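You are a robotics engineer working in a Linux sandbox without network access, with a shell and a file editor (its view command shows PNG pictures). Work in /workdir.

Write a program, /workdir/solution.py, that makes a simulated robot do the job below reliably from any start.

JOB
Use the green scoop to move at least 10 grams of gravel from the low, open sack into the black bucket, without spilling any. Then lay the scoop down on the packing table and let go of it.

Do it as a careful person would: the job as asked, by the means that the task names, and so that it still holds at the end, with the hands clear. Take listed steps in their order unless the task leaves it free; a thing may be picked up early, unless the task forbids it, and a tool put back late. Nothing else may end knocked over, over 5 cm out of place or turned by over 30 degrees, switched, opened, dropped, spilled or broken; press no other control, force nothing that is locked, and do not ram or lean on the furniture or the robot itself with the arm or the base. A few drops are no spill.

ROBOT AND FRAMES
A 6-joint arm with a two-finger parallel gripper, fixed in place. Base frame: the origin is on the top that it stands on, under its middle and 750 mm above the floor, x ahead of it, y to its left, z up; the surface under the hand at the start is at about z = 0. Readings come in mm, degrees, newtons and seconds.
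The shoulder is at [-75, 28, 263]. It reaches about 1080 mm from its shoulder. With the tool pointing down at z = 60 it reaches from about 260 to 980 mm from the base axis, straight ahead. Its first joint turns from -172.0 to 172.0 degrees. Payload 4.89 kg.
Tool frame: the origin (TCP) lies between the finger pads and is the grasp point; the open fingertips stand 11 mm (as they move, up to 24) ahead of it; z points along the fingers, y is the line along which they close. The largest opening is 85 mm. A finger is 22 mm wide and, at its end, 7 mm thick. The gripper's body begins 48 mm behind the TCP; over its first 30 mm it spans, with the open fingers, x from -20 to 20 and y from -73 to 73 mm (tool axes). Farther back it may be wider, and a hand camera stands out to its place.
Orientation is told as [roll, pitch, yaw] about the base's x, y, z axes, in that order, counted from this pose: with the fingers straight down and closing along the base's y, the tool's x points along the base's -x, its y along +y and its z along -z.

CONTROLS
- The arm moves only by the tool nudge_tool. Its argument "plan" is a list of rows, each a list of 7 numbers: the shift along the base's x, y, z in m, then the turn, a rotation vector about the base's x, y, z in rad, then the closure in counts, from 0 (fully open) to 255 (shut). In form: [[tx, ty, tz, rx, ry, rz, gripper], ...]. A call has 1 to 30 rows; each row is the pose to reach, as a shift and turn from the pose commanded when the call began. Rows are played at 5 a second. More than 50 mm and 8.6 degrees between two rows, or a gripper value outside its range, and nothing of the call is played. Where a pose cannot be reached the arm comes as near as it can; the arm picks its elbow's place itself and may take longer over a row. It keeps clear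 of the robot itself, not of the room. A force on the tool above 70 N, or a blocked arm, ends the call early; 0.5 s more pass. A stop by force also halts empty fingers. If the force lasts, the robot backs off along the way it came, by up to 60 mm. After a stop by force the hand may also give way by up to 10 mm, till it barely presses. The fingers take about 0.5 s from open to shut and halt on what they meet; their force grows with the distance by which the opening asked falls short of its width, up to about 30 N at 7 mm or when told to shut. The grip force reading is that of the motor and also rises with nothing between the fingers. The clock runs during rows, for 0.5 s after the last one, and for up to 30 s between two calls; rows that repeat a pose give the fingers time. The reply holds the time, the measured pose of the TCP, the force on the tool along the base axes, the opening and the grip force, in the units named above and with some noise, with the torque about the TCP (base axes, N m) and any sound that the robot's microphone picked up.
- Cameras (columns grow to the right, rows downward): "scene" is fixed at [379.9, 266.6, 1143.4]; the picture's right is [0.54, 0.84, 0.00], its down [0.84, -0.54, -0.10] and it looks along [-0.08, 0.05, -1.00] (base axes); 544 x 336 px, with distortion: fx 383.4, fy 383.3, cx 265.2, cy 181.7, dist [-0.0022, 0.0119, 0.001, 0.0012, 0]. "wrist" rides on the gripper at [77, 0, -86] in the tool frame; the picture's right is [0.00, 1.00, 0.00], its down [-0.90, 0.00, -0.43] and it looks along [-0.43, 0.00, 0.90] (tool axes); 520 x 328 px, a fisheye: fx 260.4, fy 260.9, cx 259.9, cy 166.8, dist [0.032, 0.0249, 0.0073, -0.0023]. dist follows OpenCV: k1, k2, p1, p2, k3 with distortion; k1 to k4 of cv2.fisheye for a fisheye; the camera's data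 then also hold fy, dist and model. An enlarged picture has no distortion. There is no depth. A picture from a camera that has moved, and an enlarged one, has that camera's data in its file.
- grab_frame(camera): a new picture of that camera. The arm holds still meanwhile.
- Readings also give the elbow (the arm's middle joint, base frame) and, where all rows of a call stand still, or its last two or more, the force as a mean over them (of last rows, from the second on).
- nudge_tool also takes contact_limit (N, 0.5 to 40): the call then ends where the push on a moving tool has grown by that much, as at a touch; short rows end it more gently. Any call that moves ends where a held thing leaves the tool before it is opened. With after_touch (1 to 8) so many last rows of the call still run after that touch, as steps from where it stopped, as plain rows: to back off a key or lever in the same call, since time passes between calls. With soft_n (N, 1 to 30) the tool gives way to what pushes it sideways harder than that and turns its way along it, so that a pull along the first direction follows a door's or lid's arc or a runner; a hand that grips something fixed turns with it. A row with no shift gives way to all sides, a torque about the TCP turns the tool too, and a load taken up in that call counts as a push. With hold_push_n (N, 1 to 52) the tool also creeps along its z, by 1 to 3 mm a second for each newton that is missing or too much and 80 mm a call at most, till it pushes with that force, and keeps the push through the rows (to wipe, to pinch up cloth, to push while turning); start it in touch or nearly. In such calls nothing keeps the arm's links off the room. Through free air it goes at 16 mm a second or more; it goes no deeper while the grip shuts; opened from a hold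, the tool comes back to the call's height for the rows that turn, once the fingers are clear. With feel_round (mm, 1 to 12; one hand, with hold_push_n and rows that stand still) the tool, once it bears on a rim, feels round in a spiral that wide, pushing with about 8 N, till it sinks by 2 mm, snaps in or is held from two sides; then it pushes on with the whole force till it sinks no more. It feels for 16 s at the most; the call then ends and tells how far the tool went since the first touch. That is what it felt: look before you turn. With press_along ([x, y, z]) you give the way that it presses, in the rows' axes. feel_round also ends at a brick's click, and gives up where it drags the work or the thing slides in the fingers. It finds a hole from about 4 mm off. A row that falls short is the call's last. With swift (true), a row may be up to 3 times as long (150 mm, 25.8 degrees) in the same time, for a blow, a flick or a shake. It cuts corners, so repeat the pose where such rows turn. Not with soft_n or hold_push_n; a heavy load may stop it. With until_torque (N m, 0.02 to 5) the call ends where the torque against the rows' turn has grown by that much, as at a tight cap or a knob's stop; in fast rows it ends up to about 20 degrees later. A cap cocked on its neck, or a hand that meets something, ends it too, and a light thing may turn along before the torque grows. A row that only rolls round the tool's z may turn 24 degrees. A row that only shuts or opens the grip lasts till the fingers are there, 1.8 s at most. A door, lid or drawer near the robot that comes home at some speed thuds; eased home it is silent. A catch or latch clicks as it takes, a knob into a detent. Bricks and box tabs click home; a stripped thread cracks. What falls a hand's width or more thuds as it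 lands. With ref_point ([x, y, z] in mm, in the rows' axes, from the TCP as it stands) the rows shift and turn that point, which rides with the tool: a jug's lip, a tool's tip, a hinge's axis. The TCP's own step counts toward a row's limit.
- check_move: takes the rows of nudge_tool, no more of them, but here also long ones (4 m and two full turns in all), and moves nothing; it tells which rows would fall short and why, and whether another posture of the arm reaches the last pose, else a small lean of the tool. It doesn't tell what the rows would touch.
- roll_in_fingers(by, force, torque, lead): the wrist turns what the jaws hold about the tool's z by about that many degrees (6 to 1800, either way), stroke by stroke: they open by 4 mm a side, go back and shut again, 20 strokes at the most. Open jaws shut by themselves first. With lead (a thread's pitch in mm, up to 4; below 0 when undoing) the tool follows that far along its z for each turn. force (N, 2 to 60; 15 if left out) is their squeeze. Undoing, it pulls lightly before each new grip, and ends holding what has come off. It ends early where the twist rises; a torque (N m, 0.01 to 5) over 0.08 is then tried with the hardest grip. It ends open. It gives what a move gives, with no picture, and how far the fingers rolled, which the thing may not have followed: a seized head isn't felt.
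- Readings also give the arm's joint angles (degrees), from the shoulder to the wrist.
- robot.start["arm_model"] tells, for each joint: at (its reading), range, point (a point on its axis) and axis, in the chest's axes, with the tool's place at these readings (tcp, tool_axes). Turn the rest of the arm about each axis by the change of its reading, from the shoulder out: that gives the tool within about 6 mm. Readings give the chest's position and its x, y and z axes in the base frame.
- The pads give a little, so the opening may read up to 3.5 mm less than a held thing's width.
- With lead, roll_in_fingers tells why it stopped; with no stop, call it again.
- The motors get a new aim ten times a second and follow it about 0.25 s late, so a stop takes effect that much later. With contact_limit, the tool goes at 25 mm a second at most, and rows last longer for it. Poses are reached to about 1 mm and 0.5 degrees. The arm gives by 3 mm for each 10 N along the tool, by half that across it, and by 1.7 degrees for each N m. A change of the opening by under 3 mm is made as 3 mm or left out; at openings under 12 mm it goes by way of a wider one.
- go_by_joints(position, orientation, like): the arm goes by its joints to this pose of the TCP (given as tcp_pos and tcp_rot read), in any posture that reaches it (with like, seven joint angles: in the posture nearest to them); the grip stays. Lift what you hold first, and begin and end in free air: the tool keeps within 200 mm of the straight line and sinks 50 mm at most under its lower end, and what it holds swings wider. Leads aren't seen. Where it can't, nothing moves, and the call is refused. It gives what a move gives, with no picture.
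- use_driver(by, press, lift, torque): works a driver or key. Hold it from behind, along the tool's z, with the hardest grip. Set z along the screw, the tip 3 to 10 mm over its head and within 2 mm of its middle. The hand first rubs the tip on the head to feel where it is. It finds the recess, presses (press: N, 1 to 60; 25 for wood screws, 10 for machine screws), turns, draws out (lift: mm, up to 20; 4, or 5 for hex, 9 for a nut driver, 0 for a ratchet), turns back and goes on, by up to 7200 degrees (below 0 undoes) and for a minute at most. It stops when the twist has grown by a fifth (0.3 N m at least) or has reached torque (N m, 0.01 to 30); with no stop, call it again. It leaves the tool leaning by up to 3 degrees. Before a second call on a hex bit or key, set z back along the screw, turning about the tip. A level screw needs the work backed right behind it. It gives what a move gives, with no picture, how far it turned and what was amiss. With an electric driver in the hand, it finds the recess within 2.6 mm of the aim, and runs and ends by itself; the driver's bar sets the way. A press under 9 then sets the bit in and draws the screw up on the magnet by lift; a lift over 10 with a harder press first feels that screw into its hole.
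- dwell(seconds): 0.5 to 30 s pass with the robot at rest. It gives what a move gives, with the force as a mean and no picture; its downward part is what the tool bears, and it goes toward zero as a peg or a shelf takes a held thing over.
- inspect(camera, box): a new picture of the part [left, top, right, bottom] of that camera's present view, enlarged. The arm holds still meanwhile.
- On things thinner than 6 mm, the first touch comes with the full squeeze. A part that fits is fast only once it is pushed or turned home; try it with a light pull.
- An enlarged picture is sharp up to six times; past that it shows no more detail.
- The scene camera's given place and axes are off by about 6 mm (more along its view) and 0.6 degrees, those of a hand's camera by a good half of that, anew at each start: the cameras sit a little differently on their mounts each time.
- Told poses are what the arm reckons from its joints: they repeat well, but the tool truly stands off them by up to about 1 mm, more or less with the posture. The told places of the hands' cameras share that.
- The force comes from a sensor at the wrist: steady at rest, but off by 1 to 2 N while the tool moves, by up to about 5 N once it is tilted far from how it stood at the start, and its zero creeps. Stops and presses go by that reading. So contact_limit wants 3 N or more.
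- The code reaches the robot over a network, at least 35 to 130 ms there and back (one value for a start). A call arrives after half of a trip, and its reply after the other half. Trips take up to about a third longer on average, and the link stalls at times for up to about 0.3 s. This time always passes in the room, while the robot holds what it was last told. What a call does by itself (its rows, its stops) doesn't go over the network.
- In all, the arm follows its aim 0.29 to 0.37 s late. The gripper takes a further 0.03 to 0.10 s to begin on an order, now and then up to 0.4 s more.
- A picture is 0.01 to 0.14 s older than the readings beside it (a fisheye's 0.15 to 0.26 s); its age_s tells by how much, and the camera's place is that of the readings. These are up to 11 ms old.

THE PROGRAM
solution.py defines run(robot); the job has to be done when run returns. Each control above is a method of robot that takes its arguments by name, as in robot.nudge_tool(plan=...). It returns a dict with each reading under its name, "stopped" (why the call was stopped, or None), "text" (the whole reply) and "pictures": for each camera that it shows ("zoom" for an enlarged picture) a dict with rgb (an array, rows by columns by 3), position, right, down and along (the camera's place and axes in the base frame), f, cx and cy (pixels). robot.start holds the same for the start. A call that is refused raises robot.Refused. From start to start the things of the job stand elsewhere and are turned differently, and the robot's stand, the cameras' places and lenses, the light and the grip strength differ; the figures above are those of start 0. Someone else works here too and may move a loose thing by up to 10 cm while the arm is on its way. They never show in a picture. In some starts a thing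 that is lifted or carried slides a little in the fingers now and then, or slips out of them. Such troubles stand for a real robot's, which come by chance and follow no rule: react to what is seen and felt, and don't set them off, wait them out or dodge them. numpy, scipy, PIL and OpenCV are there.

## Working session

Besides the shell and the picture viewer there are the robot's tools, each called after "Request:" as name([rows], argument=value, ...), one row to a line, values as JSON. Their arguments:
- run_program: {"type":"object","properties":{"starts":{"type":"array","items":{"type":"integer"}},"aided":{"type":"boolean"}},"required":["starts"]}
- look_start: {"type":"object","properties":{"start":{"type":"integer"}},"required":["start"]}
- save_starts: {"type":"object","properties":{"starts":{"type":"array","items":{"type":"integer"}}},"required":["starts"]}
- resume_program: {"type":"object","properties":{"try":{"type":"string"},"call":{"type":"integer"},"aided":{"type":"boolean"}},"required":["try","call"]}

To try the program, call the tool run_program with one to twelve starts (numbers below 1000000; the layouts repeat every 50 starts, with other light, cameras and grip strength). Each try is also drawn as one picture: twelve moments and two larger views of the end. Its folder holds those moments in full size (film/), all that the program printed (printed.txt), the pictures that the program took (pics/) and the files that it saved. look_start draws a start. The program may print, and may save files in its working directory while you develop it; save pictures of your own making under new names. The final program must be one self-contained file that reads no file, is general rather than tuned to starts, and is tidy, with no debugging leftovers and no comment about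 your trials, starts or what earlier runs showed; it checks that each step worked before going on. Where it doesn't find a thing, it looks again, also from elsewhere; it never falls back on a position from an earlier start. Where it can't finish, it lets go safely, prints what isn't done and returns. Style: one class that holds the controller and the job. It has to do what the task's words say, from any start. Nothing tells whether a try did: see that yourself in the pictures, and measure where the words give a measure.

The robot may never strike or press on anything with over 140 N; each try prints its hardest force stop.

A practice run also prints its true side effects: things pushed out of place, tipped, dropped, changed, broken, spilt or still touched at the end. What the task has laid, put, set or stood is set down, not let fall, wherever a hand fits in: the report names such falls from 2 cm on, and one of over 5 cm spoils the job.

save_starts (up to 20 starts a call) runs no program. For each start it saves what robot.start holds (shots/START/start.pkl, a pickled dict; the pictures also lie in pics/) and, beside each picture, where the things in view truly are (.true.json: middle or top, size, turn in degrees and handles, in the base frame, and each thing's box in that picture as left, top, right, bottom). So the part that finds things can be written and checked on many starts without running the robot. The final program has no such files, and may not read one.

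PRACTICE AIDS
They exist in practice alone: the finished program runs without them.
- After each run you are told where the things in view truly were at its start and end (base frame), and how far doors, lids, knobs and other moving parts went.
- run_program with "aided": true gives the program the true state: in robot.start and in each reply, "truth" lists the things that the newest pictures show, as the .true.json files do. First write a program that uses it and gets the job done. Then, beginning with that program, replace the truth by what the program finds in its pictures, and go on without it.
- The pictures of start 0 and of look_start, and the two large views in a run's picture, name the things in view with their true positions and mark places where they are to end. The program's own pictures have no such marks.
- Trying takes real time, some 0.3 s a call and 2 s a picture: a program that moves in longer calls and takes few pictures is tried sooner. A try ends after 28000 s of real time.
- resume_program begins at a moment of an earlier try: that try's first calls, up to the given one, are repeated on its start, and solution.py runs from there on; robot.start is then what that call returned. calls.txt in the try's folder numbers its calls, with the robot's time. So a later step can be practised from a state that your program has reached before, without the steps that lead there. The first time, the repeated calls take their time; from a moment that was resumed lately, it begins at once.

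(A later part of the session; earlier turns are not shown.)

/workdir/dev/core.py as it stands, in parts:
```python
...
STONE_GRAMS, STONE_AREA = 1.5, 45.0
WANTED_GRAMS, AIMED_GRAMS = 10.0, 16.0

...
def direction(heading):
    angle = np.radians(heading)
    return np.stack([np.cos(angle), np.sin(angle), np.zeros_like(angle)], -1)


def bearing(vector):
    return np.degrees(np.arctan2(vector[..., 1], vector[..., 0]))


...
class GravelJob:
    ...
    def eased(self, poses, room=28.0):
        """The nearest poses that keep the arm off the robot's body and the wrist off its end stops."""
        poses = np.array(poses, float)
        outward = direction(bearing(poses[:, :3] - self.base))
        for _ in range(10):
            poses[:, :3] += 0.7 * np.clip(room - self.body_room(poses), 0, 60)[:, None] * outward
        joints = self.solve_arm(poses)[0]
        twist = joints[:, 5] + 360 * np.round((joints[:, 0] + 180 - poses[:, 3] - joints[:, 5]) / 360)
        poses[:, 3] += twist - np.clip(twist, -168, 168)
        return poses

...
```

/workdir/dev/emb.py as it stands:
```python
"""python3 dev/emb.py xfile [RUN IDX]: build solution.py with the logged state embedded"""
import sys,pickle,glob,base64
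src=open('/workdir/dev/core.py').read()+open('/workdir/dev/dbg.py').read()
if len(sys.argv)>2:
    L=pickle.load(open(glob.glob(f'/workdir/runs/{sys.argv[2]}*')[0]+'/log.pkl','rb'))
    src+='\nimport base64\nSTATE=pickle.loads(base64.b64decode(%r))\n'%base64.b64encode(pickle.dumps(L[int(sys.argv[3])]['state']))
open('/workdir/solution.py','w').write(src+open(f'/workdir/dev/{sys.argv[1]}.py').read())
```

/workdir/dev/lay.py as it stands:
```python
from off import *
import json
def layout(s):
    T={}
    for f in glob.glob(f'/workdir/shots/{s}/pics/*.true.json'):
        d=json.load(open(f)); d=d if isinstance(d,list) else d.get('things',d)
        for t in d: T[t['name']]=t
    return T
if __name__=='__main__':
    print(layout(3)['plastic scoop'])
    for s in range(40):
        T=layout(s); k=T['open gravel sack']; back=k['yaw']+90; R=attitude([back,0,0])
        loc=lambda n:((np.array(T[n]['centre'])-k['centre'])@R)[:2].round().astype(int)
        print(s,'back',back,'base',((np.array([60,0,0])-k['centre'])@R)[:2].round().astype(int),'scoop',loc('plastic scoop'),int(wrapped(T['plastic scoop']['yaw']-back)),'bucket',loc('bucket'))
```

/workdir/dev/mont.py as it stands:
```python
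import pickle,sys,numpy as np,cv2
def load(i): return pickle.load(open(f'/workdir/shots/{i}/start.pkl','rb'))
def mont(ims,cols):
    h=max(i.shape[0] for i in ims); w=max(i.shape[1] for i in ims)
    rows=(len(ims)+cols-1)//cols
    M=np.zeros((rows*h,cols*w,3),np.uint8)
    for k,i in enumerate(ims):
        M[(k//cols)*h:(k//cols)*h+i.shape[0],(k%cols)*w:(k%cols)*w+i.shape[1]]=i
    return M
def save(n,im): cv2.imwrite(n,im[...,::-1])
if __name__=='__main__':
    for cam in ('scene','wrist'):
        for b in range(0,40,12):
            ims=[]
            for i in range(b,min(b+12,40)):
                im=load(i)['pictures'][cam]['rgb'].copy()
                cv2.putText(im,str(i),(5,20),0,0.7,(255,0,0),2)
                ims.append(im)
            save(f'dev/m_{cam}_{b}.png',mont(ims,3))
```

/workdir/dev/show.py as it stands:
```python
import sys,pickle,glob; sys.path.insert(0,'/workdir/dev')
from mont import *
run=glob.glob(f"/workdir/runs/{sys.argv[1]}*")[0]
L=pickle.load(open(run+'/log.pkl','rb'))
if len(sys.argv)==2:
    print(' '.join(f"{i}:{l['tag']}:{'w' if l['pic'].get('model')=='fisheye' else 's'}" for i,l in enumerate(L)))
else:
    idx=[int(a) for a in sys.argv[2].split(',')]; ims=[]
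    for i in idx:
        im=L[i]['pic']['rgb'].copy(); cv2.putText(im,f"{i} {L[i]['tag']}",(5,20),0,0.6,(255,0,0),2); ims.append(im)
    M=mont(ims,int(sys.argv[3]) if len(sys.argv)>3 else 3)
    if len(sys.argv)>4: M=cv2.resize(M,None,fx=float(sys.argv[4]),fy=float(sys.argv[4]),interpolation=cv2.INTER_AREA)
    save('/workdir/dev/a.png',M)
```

Request:
run_program(starts=[15,16,19,20,22,38], aided=true)

```text
start 15: the program ran to its end; ended at 171 s after 115 calls; force stops 0; side effects: none; picture: runs/020_start15/film.png
truly, at the start (base frame, mm): plastic scoop middle [60.0, 425.0, 21.0], turned 53.0 degrees; open gravel sack middle [566.0, 463.0, 68.0], turned -90.0 degrees; bucket middle [300.0, 310.0, 105.0], turned -90.0 degrees; packing table top top [294.0, -18.0, 0.0], turned -90.0 degrees; bucket handle middle [194.0, 310.0, 184.0], turned to 93.0 degrees (shut 93.0, open -93.0); sack collar middle [659.0, 464.0, 166.0], its own corners [[567.0, 616.0, 131.0], [566.0, 314.0, 131.0], [694.0, 382.0, 226.0], [692.0, 563.0, 211.0]], 18% lying open; small glass tank middle [628.0, 228.0, 83.0], turned -90.0 degrees; polythene bag middle [410.0, 86.0, 35.0]; polythene bag middle [404.0, 86.0, 32.0]; polythene bag middle [406.0, 90.0, 28.0]; polythene bag pack middle [407.0, 90.0, 20.0], turned -91.0 degrees; right near flap middle [320.0, 786.0, 200.0], turned to 0.1 degrees (shut 90.0, open 0.0)
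truly, at the end (base frame, mm): plastic scoop middle [130.0, 452.0, 21.0], turned 1.0 degrees; open gravel sack middle [566.0, 463.0, 68.0], turned -90.0 degrees; bucket middle [300.0, 310.0, 105.0], turned -90.0 degrees; packing table top top [294.0, -18.0, 0.0], turned -90.0 degrees; bucket handle middle [194.0, 310.0, 184.0], turned to 93.0 degrees (shut 93.0, open -93.0); right near flap middle [320.0, 786.0, 200.0], turned to 0.1 degrees (shut 90.0, open 0.0); right lower flap middle [366.0, 787.0, 197.0], turned to 0.0 degrees (shut 90.0, open 0.0); tape roll middle [337.0, 694.0, 46.0], turned to -0.0 degrees (shut 0.0, open 360.0); tape dispenser middle [319.0, 691.0, 27.0], turned -79.0 degrees; box near wall middle [319.0, 858.0, 200.0], turned to -0.0 degrees (shut 0.0, open 90.0); twisted tape scrap middle [165.0, 768.0, 3.0], turned -112.0 degrees
truly, parts that move: bucket handle turns from 93 (shut) to -93 (open) degrees: 93 at the start, 93 to 93 on the way, 93 at the end; right near flap turns from 90 (shut) to 0 (open) degrees: 0.1 at the start, 0.1 to 0.1 on the way, 0.1 at the end; right upper flap turns from 90 (shut) to 0 (open) degrees: 0.4 at the start, 0.4 to 0.4 on the way, 0.4 at the end; right lower flap turns from 90 (shut) to 0 (open) degrees: 0 at the start, 0 to 0 on the way, 0 at the end; right far flap turns from 90 (shut) to 0 (open) degrees: 0 at the start, 0 to 0 on the way, 0 at the end; tape roll turns from 0 (shut) to 360 (open) degrees: -0 at the start, -0 to -0 on the way, -0 at the end; box near wall turns from 0 (shut) to 90 (open) degrees: -0 at the start, -0 to -0 on the way, -0 at the end; on/off key slides from 0 (shut) to 2 (open) mm: -0 at the start, -0 to -0 on the way, -0 at the end
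LOST fill_scoop stopped in row 25: the held thing left the tool; the commanded pose is now the measured one 53.5 [125.4, 484.2, 362.5] [0.0, 28.5, 60.7] [-0.4, -0.6, 0.5] [0.1, -0.09, 0.02] 0.0 27.2
HEARD fill_scoop 53.5 ['heard: thud']
Trouble: the scoop has left the fingers.
loads ['26.0'] digs 1 delivered 75.0

start 16: the program ran to its end; ended at 131 s after 84 calls; force stops 0; side effects: none; picture: runs/020_start16/film.png
truly, at the start (base frame, mm): plastic scoop middle [42.0, 372.0, 21.0], turned 93.0 degrees; open gravel sack middle [566.0, 463.0, 68.0], turned -90.0 degrees; bucket middle [300.0, 310.0, 105.0], turned -90.0 degrees; packing table top top [294.0, -18.0, 0.0], turned -90.0 degrees; bucket handle middle [194.0, 310.0, 184.0], turned to 93.0 degrees (shut 93.0, open -93.0); sack collar middle [659.0, 464.0, 166.0], its own corners [[567.0, 616.0, 131.0], [566.0, 314.0, 131.0], [694.0, 382.0, 226.0], [692.0, 563.0, 211.0]], 18% lying open; small glass tank middle [628.0, 228.0, 83.0], turned -90.0 degrees
truly, at the end (base frame, mm): plastic scoop middle [73.0, 398.0, 21.0], turned 2.0 degrees; open gravel sack middle [566.0, 463.0, 68.0], turned -90.0 degrees; bucket middle [300.0, 310.0, 105.0], turned -90.0 degrees; packing table top top [294.0, -18.0, 0.0], turned -90.0 degrees; bucket handle middle [194.0, 310.0, 184.0], turned to 93.0 degrees (shut 93.0, open -93.0); right near flap middle [320.0, 786.0, 200.0], turned to 0.1 degrees (shut 90.0, open 0.0); tape roll middle [337.0, 694.0, 46.0], turned to -0.0 degrees (shut 0.0, open 360.0)
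truly, parts that move: bucket handle turns from 93 (shut) to -93 (open) degrees: 93 at the start, 93 to 93 on the way, 93 at the end; right upper flap turns from 90 (shut) to 0 (open) degrees: 0.4 at the start, 0.4 to 0.4 on the way, 0.4 at the end; right lower flap turns from 90 (shut) to 0 (open) degrees: 0 at the start, 0 to 0 on the way, 0 at the end; right near flap turns from 90 (shut) to 0 (open) degrees: 0.1 at the start, 0.1 to 0.1 on the way, 0.1 at the end; tape roll turns from 0 (shut) to 360 (open) degrees: -0 at the start, -0 to -0 on the way, -0 at the end; right far flap turns from 90 (shut) to 0 (open) degrees: 0 at the start, 0 to 0 on the way, 0 at the end; on/off key slides from 0 (shut) to 2 (open) mm: -0 at the start, -0 to -0 on the way, -0 at the end; box upper wall turns from 0 (shut) to 90 (open) degrees: 0 at the start, 0 to 0 on the way, 0 at the end
loads ['21.6'] digs 1 delivered 57.0

start 19: the program ran to its end; ended at 129 s after 82 calls; force stops 0; side effects: none; picture: runs/020_start19/film.png
truly, at the start (base frame, mm): plastic scoop middle [87.0, 360.0, 21.0], turned 111.0 degrees; open gravel sack middle [566.0, 463.0, 68.0], turned -90.0 degrees; bucket middle [300.0, 310.0, 105.0], turned -90.0 degrees; packing table top top [294.0, -18.0, 0.0], turned -90.0 degrees; bucket handle middle [194.0, 310.0, 184.0], turned to 93.0 degrees (shut 93.0, open -93.0); right near flap middle [320.0, 786.0, 200.0], turned to 0.1 degrees (shut 90.0, open 0.0); right lower flap middle [366.0, 787.0, 197.0], turned to 0.0 degrees (shut 90.0, open 0.0)
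truly, at the end (base frame, mm): plastic scoop middle [83.0, 444.0, 21.0], turned 1.0 degrees; open gravel sack middle [566.0, 463.0, 68.0], turned -90.0 degrees; bucket middle [300.0, 310.0, 105.0], turned -90.0 degrees; packing table top top [294.0, -18.0, 0.0], turned -90.0 degrees; bucket handle middle [194.0, 310.0, 184.0], turned to 93.0 degrees (shut 93.0, open -93.0); right near flap middle [320.0, 786.0, 200.0], turned to 0.1 degrees (shut 90.0, open 0.0); right lower flap middle [366.0, 787.0, 197.0], turned to 0.0 degrees (shut 90.0, open 0.0); tape roll middle [337.0, 694.0, 46.0], turned to -0.0 degrees (shut 0.0, open 360.0); tape dispenser middle [319.0, 691.0, 27.0], turned -79.0 degrees; twisted tape scrap middle [165.0, 768.0, 3.0], turned -112.0 degrees; box near wall middle [319.0, 858.0, 200.0], turned to -0.0 degrees (shut 0.0, open 90.0)
truly, parts that move: bucket handle turns from 93 (shut) to -93 (open) degrees: 93 at the start, 93 to 93 on the way, 93 at the end; right near flap turns from 90 (shut) to 0 (open) degrees: 0.1 at the start, 0.1 to 0.1 on the way, 0.1 at the end; right lower flap turns from 90 (shut) to 0 (open) degrees: 0 at the start, 0 to 0 on the way, 0 at the end; right upper flap turns from 90 (shut) to 0 (open) degrees: 0.4 at the start, 0.4 to 0.4 on the way, 0.4 at the end; right far flap turns from 90 (shut) to 0 (open) degrees: 0 at the start, 0 to 0 on the way, 0 at the end; tape roll turns from 0 (shut) to 360 (open) degrees: -0 at the start, -0 to -0 on the way, -0 at the end; box upper wall turns from 0 (shut) to 90 (open) degrees: 0 at the start, 0 to 0 on the way, 0 at the end; on/off key slides from 0 (shut) to 2 (open) mm: -0 at the start, -0 to -0 on the way, -0 at the end
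loads ['31.8'] digs 1 delivered 76.5

start 20: the program ran to its end; ended at 137 s after 84 calls; force stops 0; side effects: none; picture: runs/020_start20/film.png
truly, at the start (base frame, mm): plastic scoop middle [31.0, 414.0, 21.0], turned 13.0 degrees; open gravel sack middle [566.0, 414.0, 68.0], turned -90.0 degrees; bucket middle [300.0, 260.0, 105.0], turned -90.0 degrees; packing table top top [294.0, -67.0, 0.0], turned -90.0 degrees; small glass tank middle [628.0, 178.0, 83.0], turned -90.0 degrees; sack collar middle [659.0, 414.0, 166.0], its own corners [[567.0, 566.0, 131.0], [566.0, 264.0, 131.0], [694.0, 332.0, 226.0], [692.0, 514.0, 211.0]], 18% lying open; small glass tank middle [640.0, 63.0, 83.0], turned -90.0 degrees; bucket handle middle [194.0, 260.0, 184.0], turned to 93.0 degrees (shut 93.0, open -93.0); polythene bag middle [410.0, 36.0, 35.0]; polythene bag middle [404.0, 36.0, 32.0]; polythene bag middle [406.0, 40.0, 28.0]; polythene bag pack middle [407.0, 40.0, 20.0], turned -91.0 degrees; polythene bag pack middle [387.0, 53.0, 7.0], turned -91.0 degrees
truly, at the end (base frame, mm): plastic scoop middle [80.0, 402.0, 21.0], turned 0.0 degrees; open gravel sack middle [566.0, 414.0, 68.0], turned -90.0 degrees; bucket middle [300.0, 260.0, 105.0], turned -90.0 degrees; packing table top top [294.0, -67.0, 0.0], turned -90.0 degrees; bucket handle middle [194.0, 260.0, 184.0], turned to 93.0 degrees (shut 93.0, open -93.0); right near flap middle [320.0, 736.0, 200.0], turned to 0.1 degrees (shut 90.0, open 0.0); right lower flap middle [366.0, 737.0, 197.0], turned to 0.0 degrees (shut 90.0, open 0.0); tape roll middle [337.0, 644.0, 46.0], turned to -0.0 degrees (shut 0.0, open 360.0); twisted tape scrap middle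 [165.0, 718.0, 3.0], turned -112.0 degrees; tape dispenser middle [319.0, 641.0, 27.0], turned -79.0 degrees; box near wall middle [319.0, 808.0, 200.0], turned to -0.0 degrees (shut 0.0, open 90.0)
truly, parts that move: bucket handle turns from 93 (shut) to -93 (open) degrees: 93 at the start, 93 to 93 on the way, 93 at the end; right upper flap turns from 90 (shut) to 0 (open) degrees: 0.4 at the start, 0.4 to 0.4 on the way, 0.4 at the end; right lower flap turns from 90 (shut) to 0 (open) degrees: 0 at the start, 0 to 0 on the way, 0 at the end; right near flap turns from 90 (shut) to 0 (open) degrees: 0.1 at the start, 0.1 to 0.1 on the way, 0.1 at the end; right far flap turns from 90 (shut) to 0 (open) degrees: 0 at the start, 0 to 0 on the way, 0 at the end; tape roll turns from 0 (shut) to 360 (open) degrees: -0 at the start, -0 to -0 on the way, -0 at the end; box near wall turns from 0 (shut) to 90 (open) degrees: -0 at the start, -0 to -0 on the way, -0 at the end; on/off key slides from 0 (shut) to 2 (open) mm: -0 at the start, -0 to -0 on the way, -0 at the end
loads ['51.2'] digs 1 delivered 102.0

start 22: the program ran to its end; ended at 125 s after 83 calls; force stops 0; side effects: none; picture: runs/020_start22/film.png
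truly, at the start (base frame, mm): plastic scoop middle [169.0, 596.0, 21.0], turned 100.0 degrees; open gravel sack middle [566.0, 463.0, 68.0], turned -90.0 degrees; bucket middle [300.0, 310.0, 105.0], turned -90.0 degrees; packing table top top [294.0, -18.0, 0.0], turned -90.0 degrees; bucket handle middle [194.0, 310.0, 184.0], turned to 93.0 degrees (shut 93.0, open -93.0); sack collar middle [659.0, 464.0, 166.0], its own corners [[567.0, 616.0, 131.0], [566.0, 314.0, 131.0], [694.0, 382.0, 226.0], [692.0, 563.0, 211.0]], 18% lying open
truly, at the end (base frame, mm): plastic scoop middle [178.0, 537.0, 21.0], turned 1.0 degrees; open gravel sack middle [566.0, 463.0, 68.0], turned -90.0 degrees; bucket middle [300.0, 311.0, 105.0], turned -90.0 degrees; right near flap middle [320.0, 786.0, 200.0], turned to 0.1 degrees (shut 90.0, open 0.0); right lower flap middle [366.0, 787.0, 197.0], turned to 0.0 degrees (shut 90.0, open 0.0); box near wall middle [319.0, 858.0, 200.0], turned to -0.0 degrees (shut 0.0, open 90.0); bucket handle middle [195.0, 310.0, 184.0], turned to 93.0 degrees (shut 93.0, open -93.0); tape roll middle [337.0, 694.0, 46.0], turned to -0.0 degrees (shut 0.0, open 360.0); tape dispenser middle [319.0, 691.0, 27.0], turned -79.0 degrees; right upper flap middle [482.0, 788.0, 200.0], turned to 0.4 degrees (shut 90.0, open 0.0); flat cardboard box middle [423.0, 855.0, 192.0], turned -91.0 degrees; flat cardboard box middle [420.0, 858.0, 186.0], turned -89.0 degrees; twisted tape scrap middle [165.0, 768.0, 3.0], turned -112.0 degrees; flat cardboard box middle [418.0, 858.0, 179.0], turned -90.0 degrees; flat cardboard box middle [415.0, 854.0, 167.0], turned -90.0 degrees; flat cardboard box middle [417.0, 857.0, 173.0], turned -89.0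 degrees
truly, parts that move: bucket handle turns from 93 (shut) to -93 (open) degrees: 93 at the start, 93 to 93 on the way, 93 at the end; right upper flap turns from 90 (shut) to 0 (open) degrees: 0.4 at the start, 0.4 to 0.4 on the way, 0.4 at the end; right lower flap turns from 90 (shut) to 0 (open) degrees: 0 at the start, 0 to 0 on the way, 0 at the end; right near flap turns from 90 (shut) to 0 (open) degrees: 0.1 at the start, 0.1 to 0.1 on the way, 0.1 at the end; right far flap turns from 90 (shut) to 0 (open) degrees: 0 at the start, 0 to 0 on the way, 0 at the end; box near wall turns from 0 (shut) to 90 (open) degrees: -0 at the start, -0 to -0 on the way, -0 at the end; tape roll turns from 0 (shut) to 360 (open) degrees: -0 at the start, -0 to -0 on the way, -0 at the end; left near flap turns from 90 (shut) to 0 (open) degrees: 0.1 at the start, 0.1 to 0.1 on the way, 0.1 at the end
loads ['35.0'] digs 1 delivered 79.5

start 38: the program ran to its end; ended at 160 s after 96 calls; force stops 0; side effects: none; picture: runs/020_start38/film.png
truly, at the start (base frame, mm): plastic scoop middle [108.0, 350.0, 21.0], turned 100.0 degrees; open gravel sack middle [566.0, 463.0, 68.0], turned -90.0 degrees; bucket middle [300.0, 310.0, 105.0], turned -90.0 degrees; packing table top top [294.0, -18.0, 0.0], turned -90.0 degrees; bucket handle middle [194.0, 310.0, 184.0], turned to 93.0 degrees (shut 93.0, open -93.0); sack collar middle [659.0, 464.0, 166.0], its own corners [[567.0, 616.0, 131.0], [566.0, 314.0, 131.0], [694.0, 382.0, 226.0], [692.0, 563.0, 211.0]], 18% lying open; right lower flap middle [366.0, 787.0, 197.0], turned to 0.0 degrees (shut 90.0, open 0.0); right near flap middle [320.0, 786.0, 200.0], turned to 0.1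 degrees (shut 90.0, open 0.0); right upper flap middle [482.0, 788.0, 200.0], turned to 0.4 degrees (shut 90.0, open 0.0); right far flap middle [528.0, 788.0, 197.0], turned to 0.0 degrees (shut 90.0, open 0.0); tape roll middle [337.0, 694.0, 46.0], turned to -0.0 degrees (shut 0.0, open 360.0); flat cardboard box middle [423.0, 855.0, 192.0], turned -91.0 degrees
truly, at the end (base frame, mm): plastic scoop middle [78.0, 438.0, 21.0], turned 2.0 degrees; open gravel sack middle [566.0, 463.0, 68.0], turned -90.0 degrees; bucket middle [300.0, 310.0, 105.0], turned -90.0 degrees; packing table top top [294.0, -18.0, 0.0], turned -90.0 degrees; bucket handle middle [194.0, 310.0, 184.0], turned to 93.0 degrees (shut 93.0, open -93.0); right near flap middle [320.0, 786.0, 200.0], turned to 0.1 degrees (shut 90.0, open 0.0); right lower flap middle [366.0, 787.0, 197.0], turned to 0.0 degrees (shut 90.0, open 0.0); tape roll middle [337.0, 694.0, 46.0], turned to -0.0 degrees (shut 0.0, open 360.0); twisted tape scrap middle [165.0, 768.0, 3.0], turned -112.0 degrees; tape dispenser middle [319.0, 691.0, 27.0], turned -79.0 degrees; box near wall middle [319.0, 858.0, 200.0], turned to -0.0 degrees (shut 0.0, open 90.0)
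truly, parts that move: bucket handle turns from 93 (shut) to -93 (open) degrees: 93 at the start, 93 to 93 on the way, 93 at the end; right lower flap turns from 90 (shut) to 0 (open) degrees: 0 at the start, 0 to 0 on the way, 0 at the end; right near flap turns from 90 (shut) to 0 (open) degrees: 0.1 at the start, 0.1 to 0.1 on the way, 0.1 at the end; right upper flap turns from 90 (shut) to 0 (open) degrees: 0.4 at the start, 0.4 to 0.4 on the way, 0.4 at the end; right far flap turns from 90 (shut) to 0 (open) degrees: 0 at the start, 0 to 0 on the way, 0 at the end; tape roll turns from 0 (shut) to 360 (open) degrees: -0 at the start, -0 to -0 on the way, -0 at the end; box upper wall turns from 0 (shut) to 90 (open) degrees: 0 at the start, 0 to 0 on the way, 0 at the end; on/off key slides from 0 (shut) to 2 (open) mm: -0 at the start, -0 to -0 on the way, -0 at the end
loads ['17.8'] digs 2 delivered 58.5
```

```bash
cd /workdir; grep -v -e '^ *File' -e '^    ' runs/020_start15/trace.txt | cut -c1-170 | sed -n '8,48p'; python3 dev/show.py 020_start15 | cut -c1-500; echo; grep -c ^check runs/020_*/trace.txt; grep -e '^track' -e 'DONE dig' runs/020_start38/trace.txt | cut -c1-150 | sed -n '1,18p'
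```

```text
DONE survey 10.3 () None load 0.0 delivered 0.0 lean 0.0 scoop None {'centre': array([582.3, 463. , 120.5]), 'back': np.float64(1.2989489347286534), 'half': array([100.4,
scoop 5 [ 53.6 418.7  53.1] ([60.0, 425.0, 21.0], 53.0, 0)
  play take_scoop 14.9 [53.2, 479.1, 330.4] [0.1, 20.0, 91.0] [0.8, -0.5, -0.2] [0.05, 0.13, -0.05] 85.0 0.1 clr 157
scoop 6 [ 58.5 425.5  53.2] ([60.0, 425.0, 21.0], 53.0, 0)
bucket 6 False 0.26 [301. 309. 208.]
bucket 7 True 0.64 [301. 309. 208.]
  play take_scoop 21.9 [31.1, 388.3, 164.0] [0.0, 25.0, -126.8] [0.9, -0.6, 0.3] [0.04, 0.16, 0.03] 61.9 0.0 clr 57
scoop 8 [ 62.6 425.4  53.3] ([60.0, 425.0, 21.0], 53.0, 0)
  play take_scoop 24.3 [34.9, 397.6, 94.0] [0.0, 25.0, -126.8] [-0.2, -0.6, 0.5] [0.06, -0.02, -0.01] 61.9 0.0 clr 49
scoop 9 [ -9.5 408.5  49.8] ([-13.0, 408.0, 21.0], 50.0, 0)
  play take_scoop 26.1 [34.9, 397.6, 94.0] [0.0, 25.0, -126.8] [0.1, -0.6, 0.5] [0.06, 0.02, 0.0] 61.9 0.0 clr 49
  play take_scoop 29.1 [28.9, 482.1, 309.6] [0.0, 25.0, -126.8] [-0.6, -0.7, 0.1] [0.05, -0.06, -0.08] 61.9 0.1 clr 28
  play take_scoop 32.5 [-39.5, 375.0, 163.9] [0.1, 25.0, -130.1] [0.1, -0.1, 1.0] [-0.04, 0.08, 0.0] 61.9 0.1 clr 50
scoop 10 [ -9.7 409.1  49.7] ([-13.0, 408.0, 21.0], 50.0, 0)
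  play take_scoop 34.9 [-39.6, 374.0, 93.9] [0.1, 25.0, -130.1] [-0.3, -0.5, 0.5] [0.04, -0.01, -0.02] 61.9 0.1 clr 60
scoop 11 [-10.1 408.2  49.7] ([-13.0, 408.0, 21.0], 50.0, 0)
  play take_scoop 37.5 [-40.2, 372.9, 59.1] [0.1, 25.0, -130.1] [0.0, -0.4, 0.7] [0.0, 0.02, 0.0] 61.9 0.0 clr 59
scoop 12 [ -9.4 408.4  49.6] ([-13.0, 408.0, 21.0], 50.0, 0)
  play take_scoop 39.7 [-39.4, 372.8, 34.3] [0.1, 25.0, -130.1] [0.4, 0.2, 0.3] [-0.04, 0.05, -0.03] 61.9 0.0 clr 62
  play take_scoop 41.7 [-39.4, 372.8, 34.4] [0.1, 25.0, -130.1] [0.4, -0.1, 0.7] [-0.01, 0.02, -0.04] 35.3 37.1 clr 62
  play take_scoop 44.1 [-62.7, 377.4, 94.6] [0.1, 24.9, -130.1] [0.4, -0.5, -0.7] [0.06, 0.08, 0.0] 35.3 36.5 clr 76
  play take_scoop 47.7 [-125.8, 511.5, 363.3] [0.1, 24.9, -130.1] [-0.2, -0.1, -0.7] [-0.01, -0.03, -0.07] 34.3 36.5 clr 28
track 14 take_scoop [-56.9   0.   37.6] 32.3 q 0.98 lip [-11.6 646.2 304.6] pitch 7.3 c [-90.8 552.6 339.9] ([-92.0, 552.0, 343.0], 50.0, 9)
DONE take_scoop 47.7 () None load 0.0 delivered 0.0 lean 32.3 scoop [ -9.4 408.4  49.6] 
Traceback (most recent call last):
RuntimeError: the scoop has left the fingers

  play  55.1 [125.5, 484.2, 362.4] [0.0, 28.5, 60.7] [-0.5, -0.5, 1.0] [0.11, -0.09, 0.02] 0.0 27.0 clr 159
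scoop 15 None ([116.0, 471.0, 21.0], -89.0, 0)
scoop 16 [113.9 470.1 -88.2] ([116.0, 471.0, 21.0], -89.0, 0)
  play take_scoop 57.7 [121.7, 529.7, 330.1] [0.0, 20.3, 83.4] [-0.4, -0.5, 0.3] [0.06, -0.07, 0.04] 0.0 27.4 clr 164
scoop 17 [115.1 470.8 -88.9] ([116.0, 471.0, 21.0], -89.0, 0)
bucket 17 False 0.32 [301. 309. 208.]
bucket 18 False 0.37 [301. 309. 208.]
  play take_scoop 61.1 [114.3, 517.0, 164.1] [-0.1, 25.1, 91.0] [-0.4, -0.4, 0.7] [0.08, -0.05, 0.05] 61.6 0.1 clr 119
scoop 19 [114.9 470.9 -88.9] ([116.0, 471.0, 21.0], -89.0, 0)
  play take_scoop 63.5 [114.4, 516.6, 93.8] [-0.1, 25.1, 91.0] [0.4, -0.4, 0.6] [0.07, 0.05, 0.0] 61.6 0.0 clr 105
scoop 20 [114.6 471.4 -88.9] ([116.0, 471.0, 21.0], -89.0, 0)
  play take_scoop 66.2 [113.6, 516.7, 59.3] [-0.1, 25.1, 91.0] [-0.4, -0.7, 0.1] [0.07, -0.03, 0.05] 61.6 0.0 clr 77
scoop 21 [114.6 470.4 -88.8] ([116.0, 471.0, 21.0], -89.0, 0)
  play take_scoop 68.4 [113.8, 515.9, 33.8] [-0.1, 25.1, 91.0] [0.3, -0.4, 0.8] [0.06, 0.03, 0.0] 61.6 0.1 clr 56
0:survey:s 1:survey:w 2:survey:w 3:survey:w 4:survey:w 5:take_scoop:s 6:take_scoop:w 7:take_scoop:s 8:take_scoop:w 9:take_scoop:w 10:take_scoop:w 11:take_scoop:w 12:take_scoop:w 13:take_scoop:w 14:take_scoop:w 15:take_scoop:s 16:take_scoop:w 17:take_scoop:w 18:take_scoop:s 19:take_scoop:w 20:take_scoop:w 21:take_scoop:w 22:take_scoop:w 23:take_scoop:w 24:fill_scoop:w 25:dig:w 26:dig:w 27:dig:w 28:dig:w 29:dig:w 30:fill_scoop:w 31:hover_over_bucket:w 32:hover_over_bucket:w 33:pour:w 34:pour:w 35:

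runs/020_start15/trace.txt:0
runs/020_start16/trace.txt:0
runs/020_start19/trace.txt:0
runs/020_start20/trace.txt:0
runs/020_start22/trace.txt:0
runs/020_start38/trace.txt:0
track 11 take_scoop [-46.   0.  34.] -0.0 q 0.88 lip [ 77.6 596.6 375. ] pitch 0.0 c [ 99.4 472.5 394.5] ([101.0, 471.0, 394.0], 99.0, 1)
track 12 fill_scoop [-46.   0.  34.] -0.0 q 0.97 lip [471.4 720.2 298. ] pitch 0.0 c [433.  600.2 317.5] ([433.0, 598.0, 317.0], 71.0, 1)
track 13 dig [-46.   0.  34.] -0.0 q 0.71 lip [556.9 386.2 185.5] pitch 25.0 c [524.6 285.3 256.4] ([525.0, 283.0, 257.0], 71.0, 24)
track 14 dig [-44.6   0.   26.3] 44.7 q 0.81 lip [597.6 513.5 119.9] pitch 12.7 c [561.4 400.5 166.7] ([560.0, 397.0, 167.0], 72.0, 12)
track 15 dig [-45.8   0.   29. ] 36.5 q 0.73 lip [599.5 519.6 100.9] pitch 25.8 c [567.6 419.7 173.3] ([566.0, 416.0, 178.0], 73.0, 25)
track 16 dig [-45.    0.   20.4] 43.9 q 0.68 lip [593.4 500.5 118.6] pitch 33.4 c [564.6 410.5 204.2] ([564.0, 407.0, 203.0], 72.0, 26)
track 17 dig [-45.8   0.   27.4] 39.1 q 0.74 lip [594.8 504.8 184.8] pitch 13.2 c [558.8 392.2 232.6] ([558.0, 388.0, 234.0], 72.0, 12)
DONE dig 72.0 (np.float64(72.26149968082723), 44) None load 0.0 delivered 0.0 lean 39.1 scoop [106.2 351.9  99.7] 
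track 18 fill_scoop [-45.8   0.   27.4] 39.1 q 0.85 lip [585.8 476.7 288.5] pitch 0.0 c [547.4 356.7 308. ] ([546.0, 352.0, 308.0], 72.0, 1)
track 19 dig [-45.8   0.   27.4] 39.1 q 0.63 lip [556.9 386.2 185.5] pitch 42.0 c [532.3 309.4 284.3] ([531.0, 306.0, 287.0], 72.0, 42)
track 20 dig [-44.3   0.   26.7] 45.2 q 0.77 lip [589.7 488.9 100.3] pitch 30.2 c [559.6 394.6 180.6] ([559.0, 391.0, 182.0], 72.0, 30)
track 21 dig [-44.3   0.   26.7] 45.2 q 0.84 lip [594.9 505.3  78.5] pitch 34.0 c [566.4 416.1 165.1] ([566.0, 413.0, 171.0], 72.0, 33)
track 22 dig [-44.3   0.   26.7] 45.2 q 0.83 lip [596.5 510.  128.5] pitch 26.0 c [564.6 410.3 201.3] ([564.0, 407.0, 203.0], 72.0, 25)
track 23 dig [-44.3   0.   26.7] 45.2 q 0.88 lip [593.4 500.5 178.5] pitch 18.0 c [558.7 392.1 236. ] ([558.0, 389.0, 237.0], 72.0, 17)
DONE dig 98.3 (np.float64(72.26149968082723), 50) None load 12.3 delivered 0.0 lean 45.2 scoop [106.2 351.9  99.7] 
track 24 fill_scoop [-44.3   0.   26.7] 45.2 q 0.89 lip [585.8 476.7 288.5] pitch 0.0 c [547.4 356.7 308. ] ([546.0, 353.0, 309.0], 72.0, 1)
track 25 hover_over_bucket [-44.3   0.   26.7] 45.2 q 0.76 lip [299.1 350.7 290. ] pitch 0.0 c [312.8 225.5 309.5] ([314.0, 222.0, 309.0], 96.0, 1)
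track 26 hover_over_bucket [-44.3   0.   26.7] 45.2 q 0.74 lip [299.1 350.7 236. ] pitch 12.0 c [312.1 232.3 281.3] ([312.0, 229.0, 282.0], 96.0, 11)
```

View /workdir/runs/020_start15/film.png

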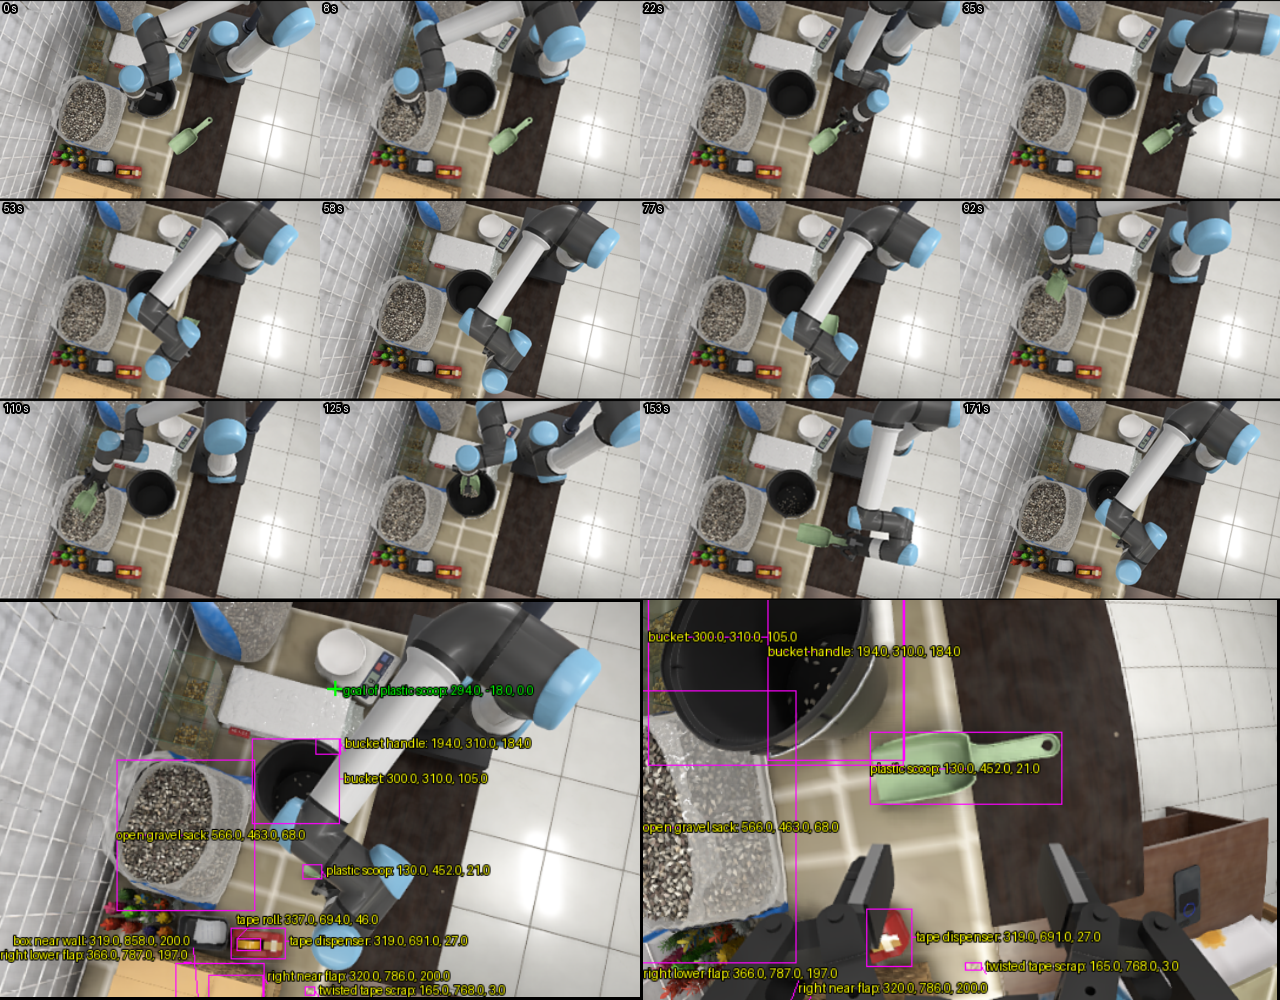

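```bash
cd /workdir; grep '^  play' runs/020_start22/trace.txt | awk '{printf "%s %s; ",$2,$3}'; python3 - <<'E'
s=open('/workdir/dev/core.py').read()
s=s.replace("        outward = direction(bearing(poses[:, :3] - self.base))\n","        outward = direction(np.minimum(bearing(poses[:, :3] - self.base), 80))\n")
s=s.replace("AIMED_GRAMS = 10.0, 16.0","AIMED_GRAMS = 10.0, 12.0")
open('/workdir/dev/core.py','w').write(s)
E
cd dev; python3 t17.py | sed -n '9p;16p;17p;19p;20p;27p;35p;39p'; cd ..; python3 dev/emb.py full
```

```text
1.5 [369.4,; survey 4.9; survey 7.7; survey 9.5; take_scoop 13.7; take_scoop 20.9; take_scoop 23.2; take_scoop 25.7; take_scoop 27.9; take_scoop 29.8; take_scoop 32.0; take_scoop 35.5; fill_scoop 38.6; fill_scoop 42.7; dig 45.6; dig 47.7; dig 53.6; dig 58.3; dig 60.6; dig 63.2; dig 66.2; fill_scoop 69.9; hover_over_bucket 74.3; hover_over_bucket 76.5; pour 80.6; pour 85.6; pour 88.5; pour 93.2; check_bucket 96.3; lay_down 102.0; lay_down 107.3; lay_down 110.2; lay_down 114.9; lay_down 117.3; lay_down 120.6; lay_down 125.0; 8 grip lean 25 skew 0 room 28 push [24.  0.  0.] lift room 28 top [-16. 471. 363.] | rest [-500.  -45.] hand -46 0.3 0.0
15 grip lean 25 skew 0 room 28 push [90.  0. 10.] lift room 22 top [ 52. 502. 363.] | rest [-500.  -45.] hand -46 0.3 0.0
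16 grip lean -0 skew 0 room 25 push [87. 19.  0.] lift room 11 top [ 63. 431. 407.] | rest [-500.  -45.] hand -46 0.3 0.0
18 grip lean -0 skew 0 room 20 push [85. 41. 24.] lift room 11 top [ 91. 429. 407.] | rest [-500.  -45.] hand -46 0.3 0.1
19 grip lean -0 skew 0 room 25 push [97. 45. 24.] lift room 11 top [103. 428. 407.] | rest [-500.  -45.] hand -46 0.3 0.1
26 grip lean 10 skew 0 room 17 push [107.  40.  29.] lift room 12 top [ 56. 470. 393.] | rest [-500.   45.] hand -46 0.3 0.1
34 grip lean 25 skew 0 room 11 push [72.  0.  0.] lift room 11 top [ 58. 502. 363.] | rest [-500.   45.] hand -46 0.3 0.0
38 grip lean -0 skew 0 room 16 push [107.  51.  27.] lift room 11 top [ 98. 428. 407.] | rest [-500.  -45.] hand -46 0.3 0.1
```

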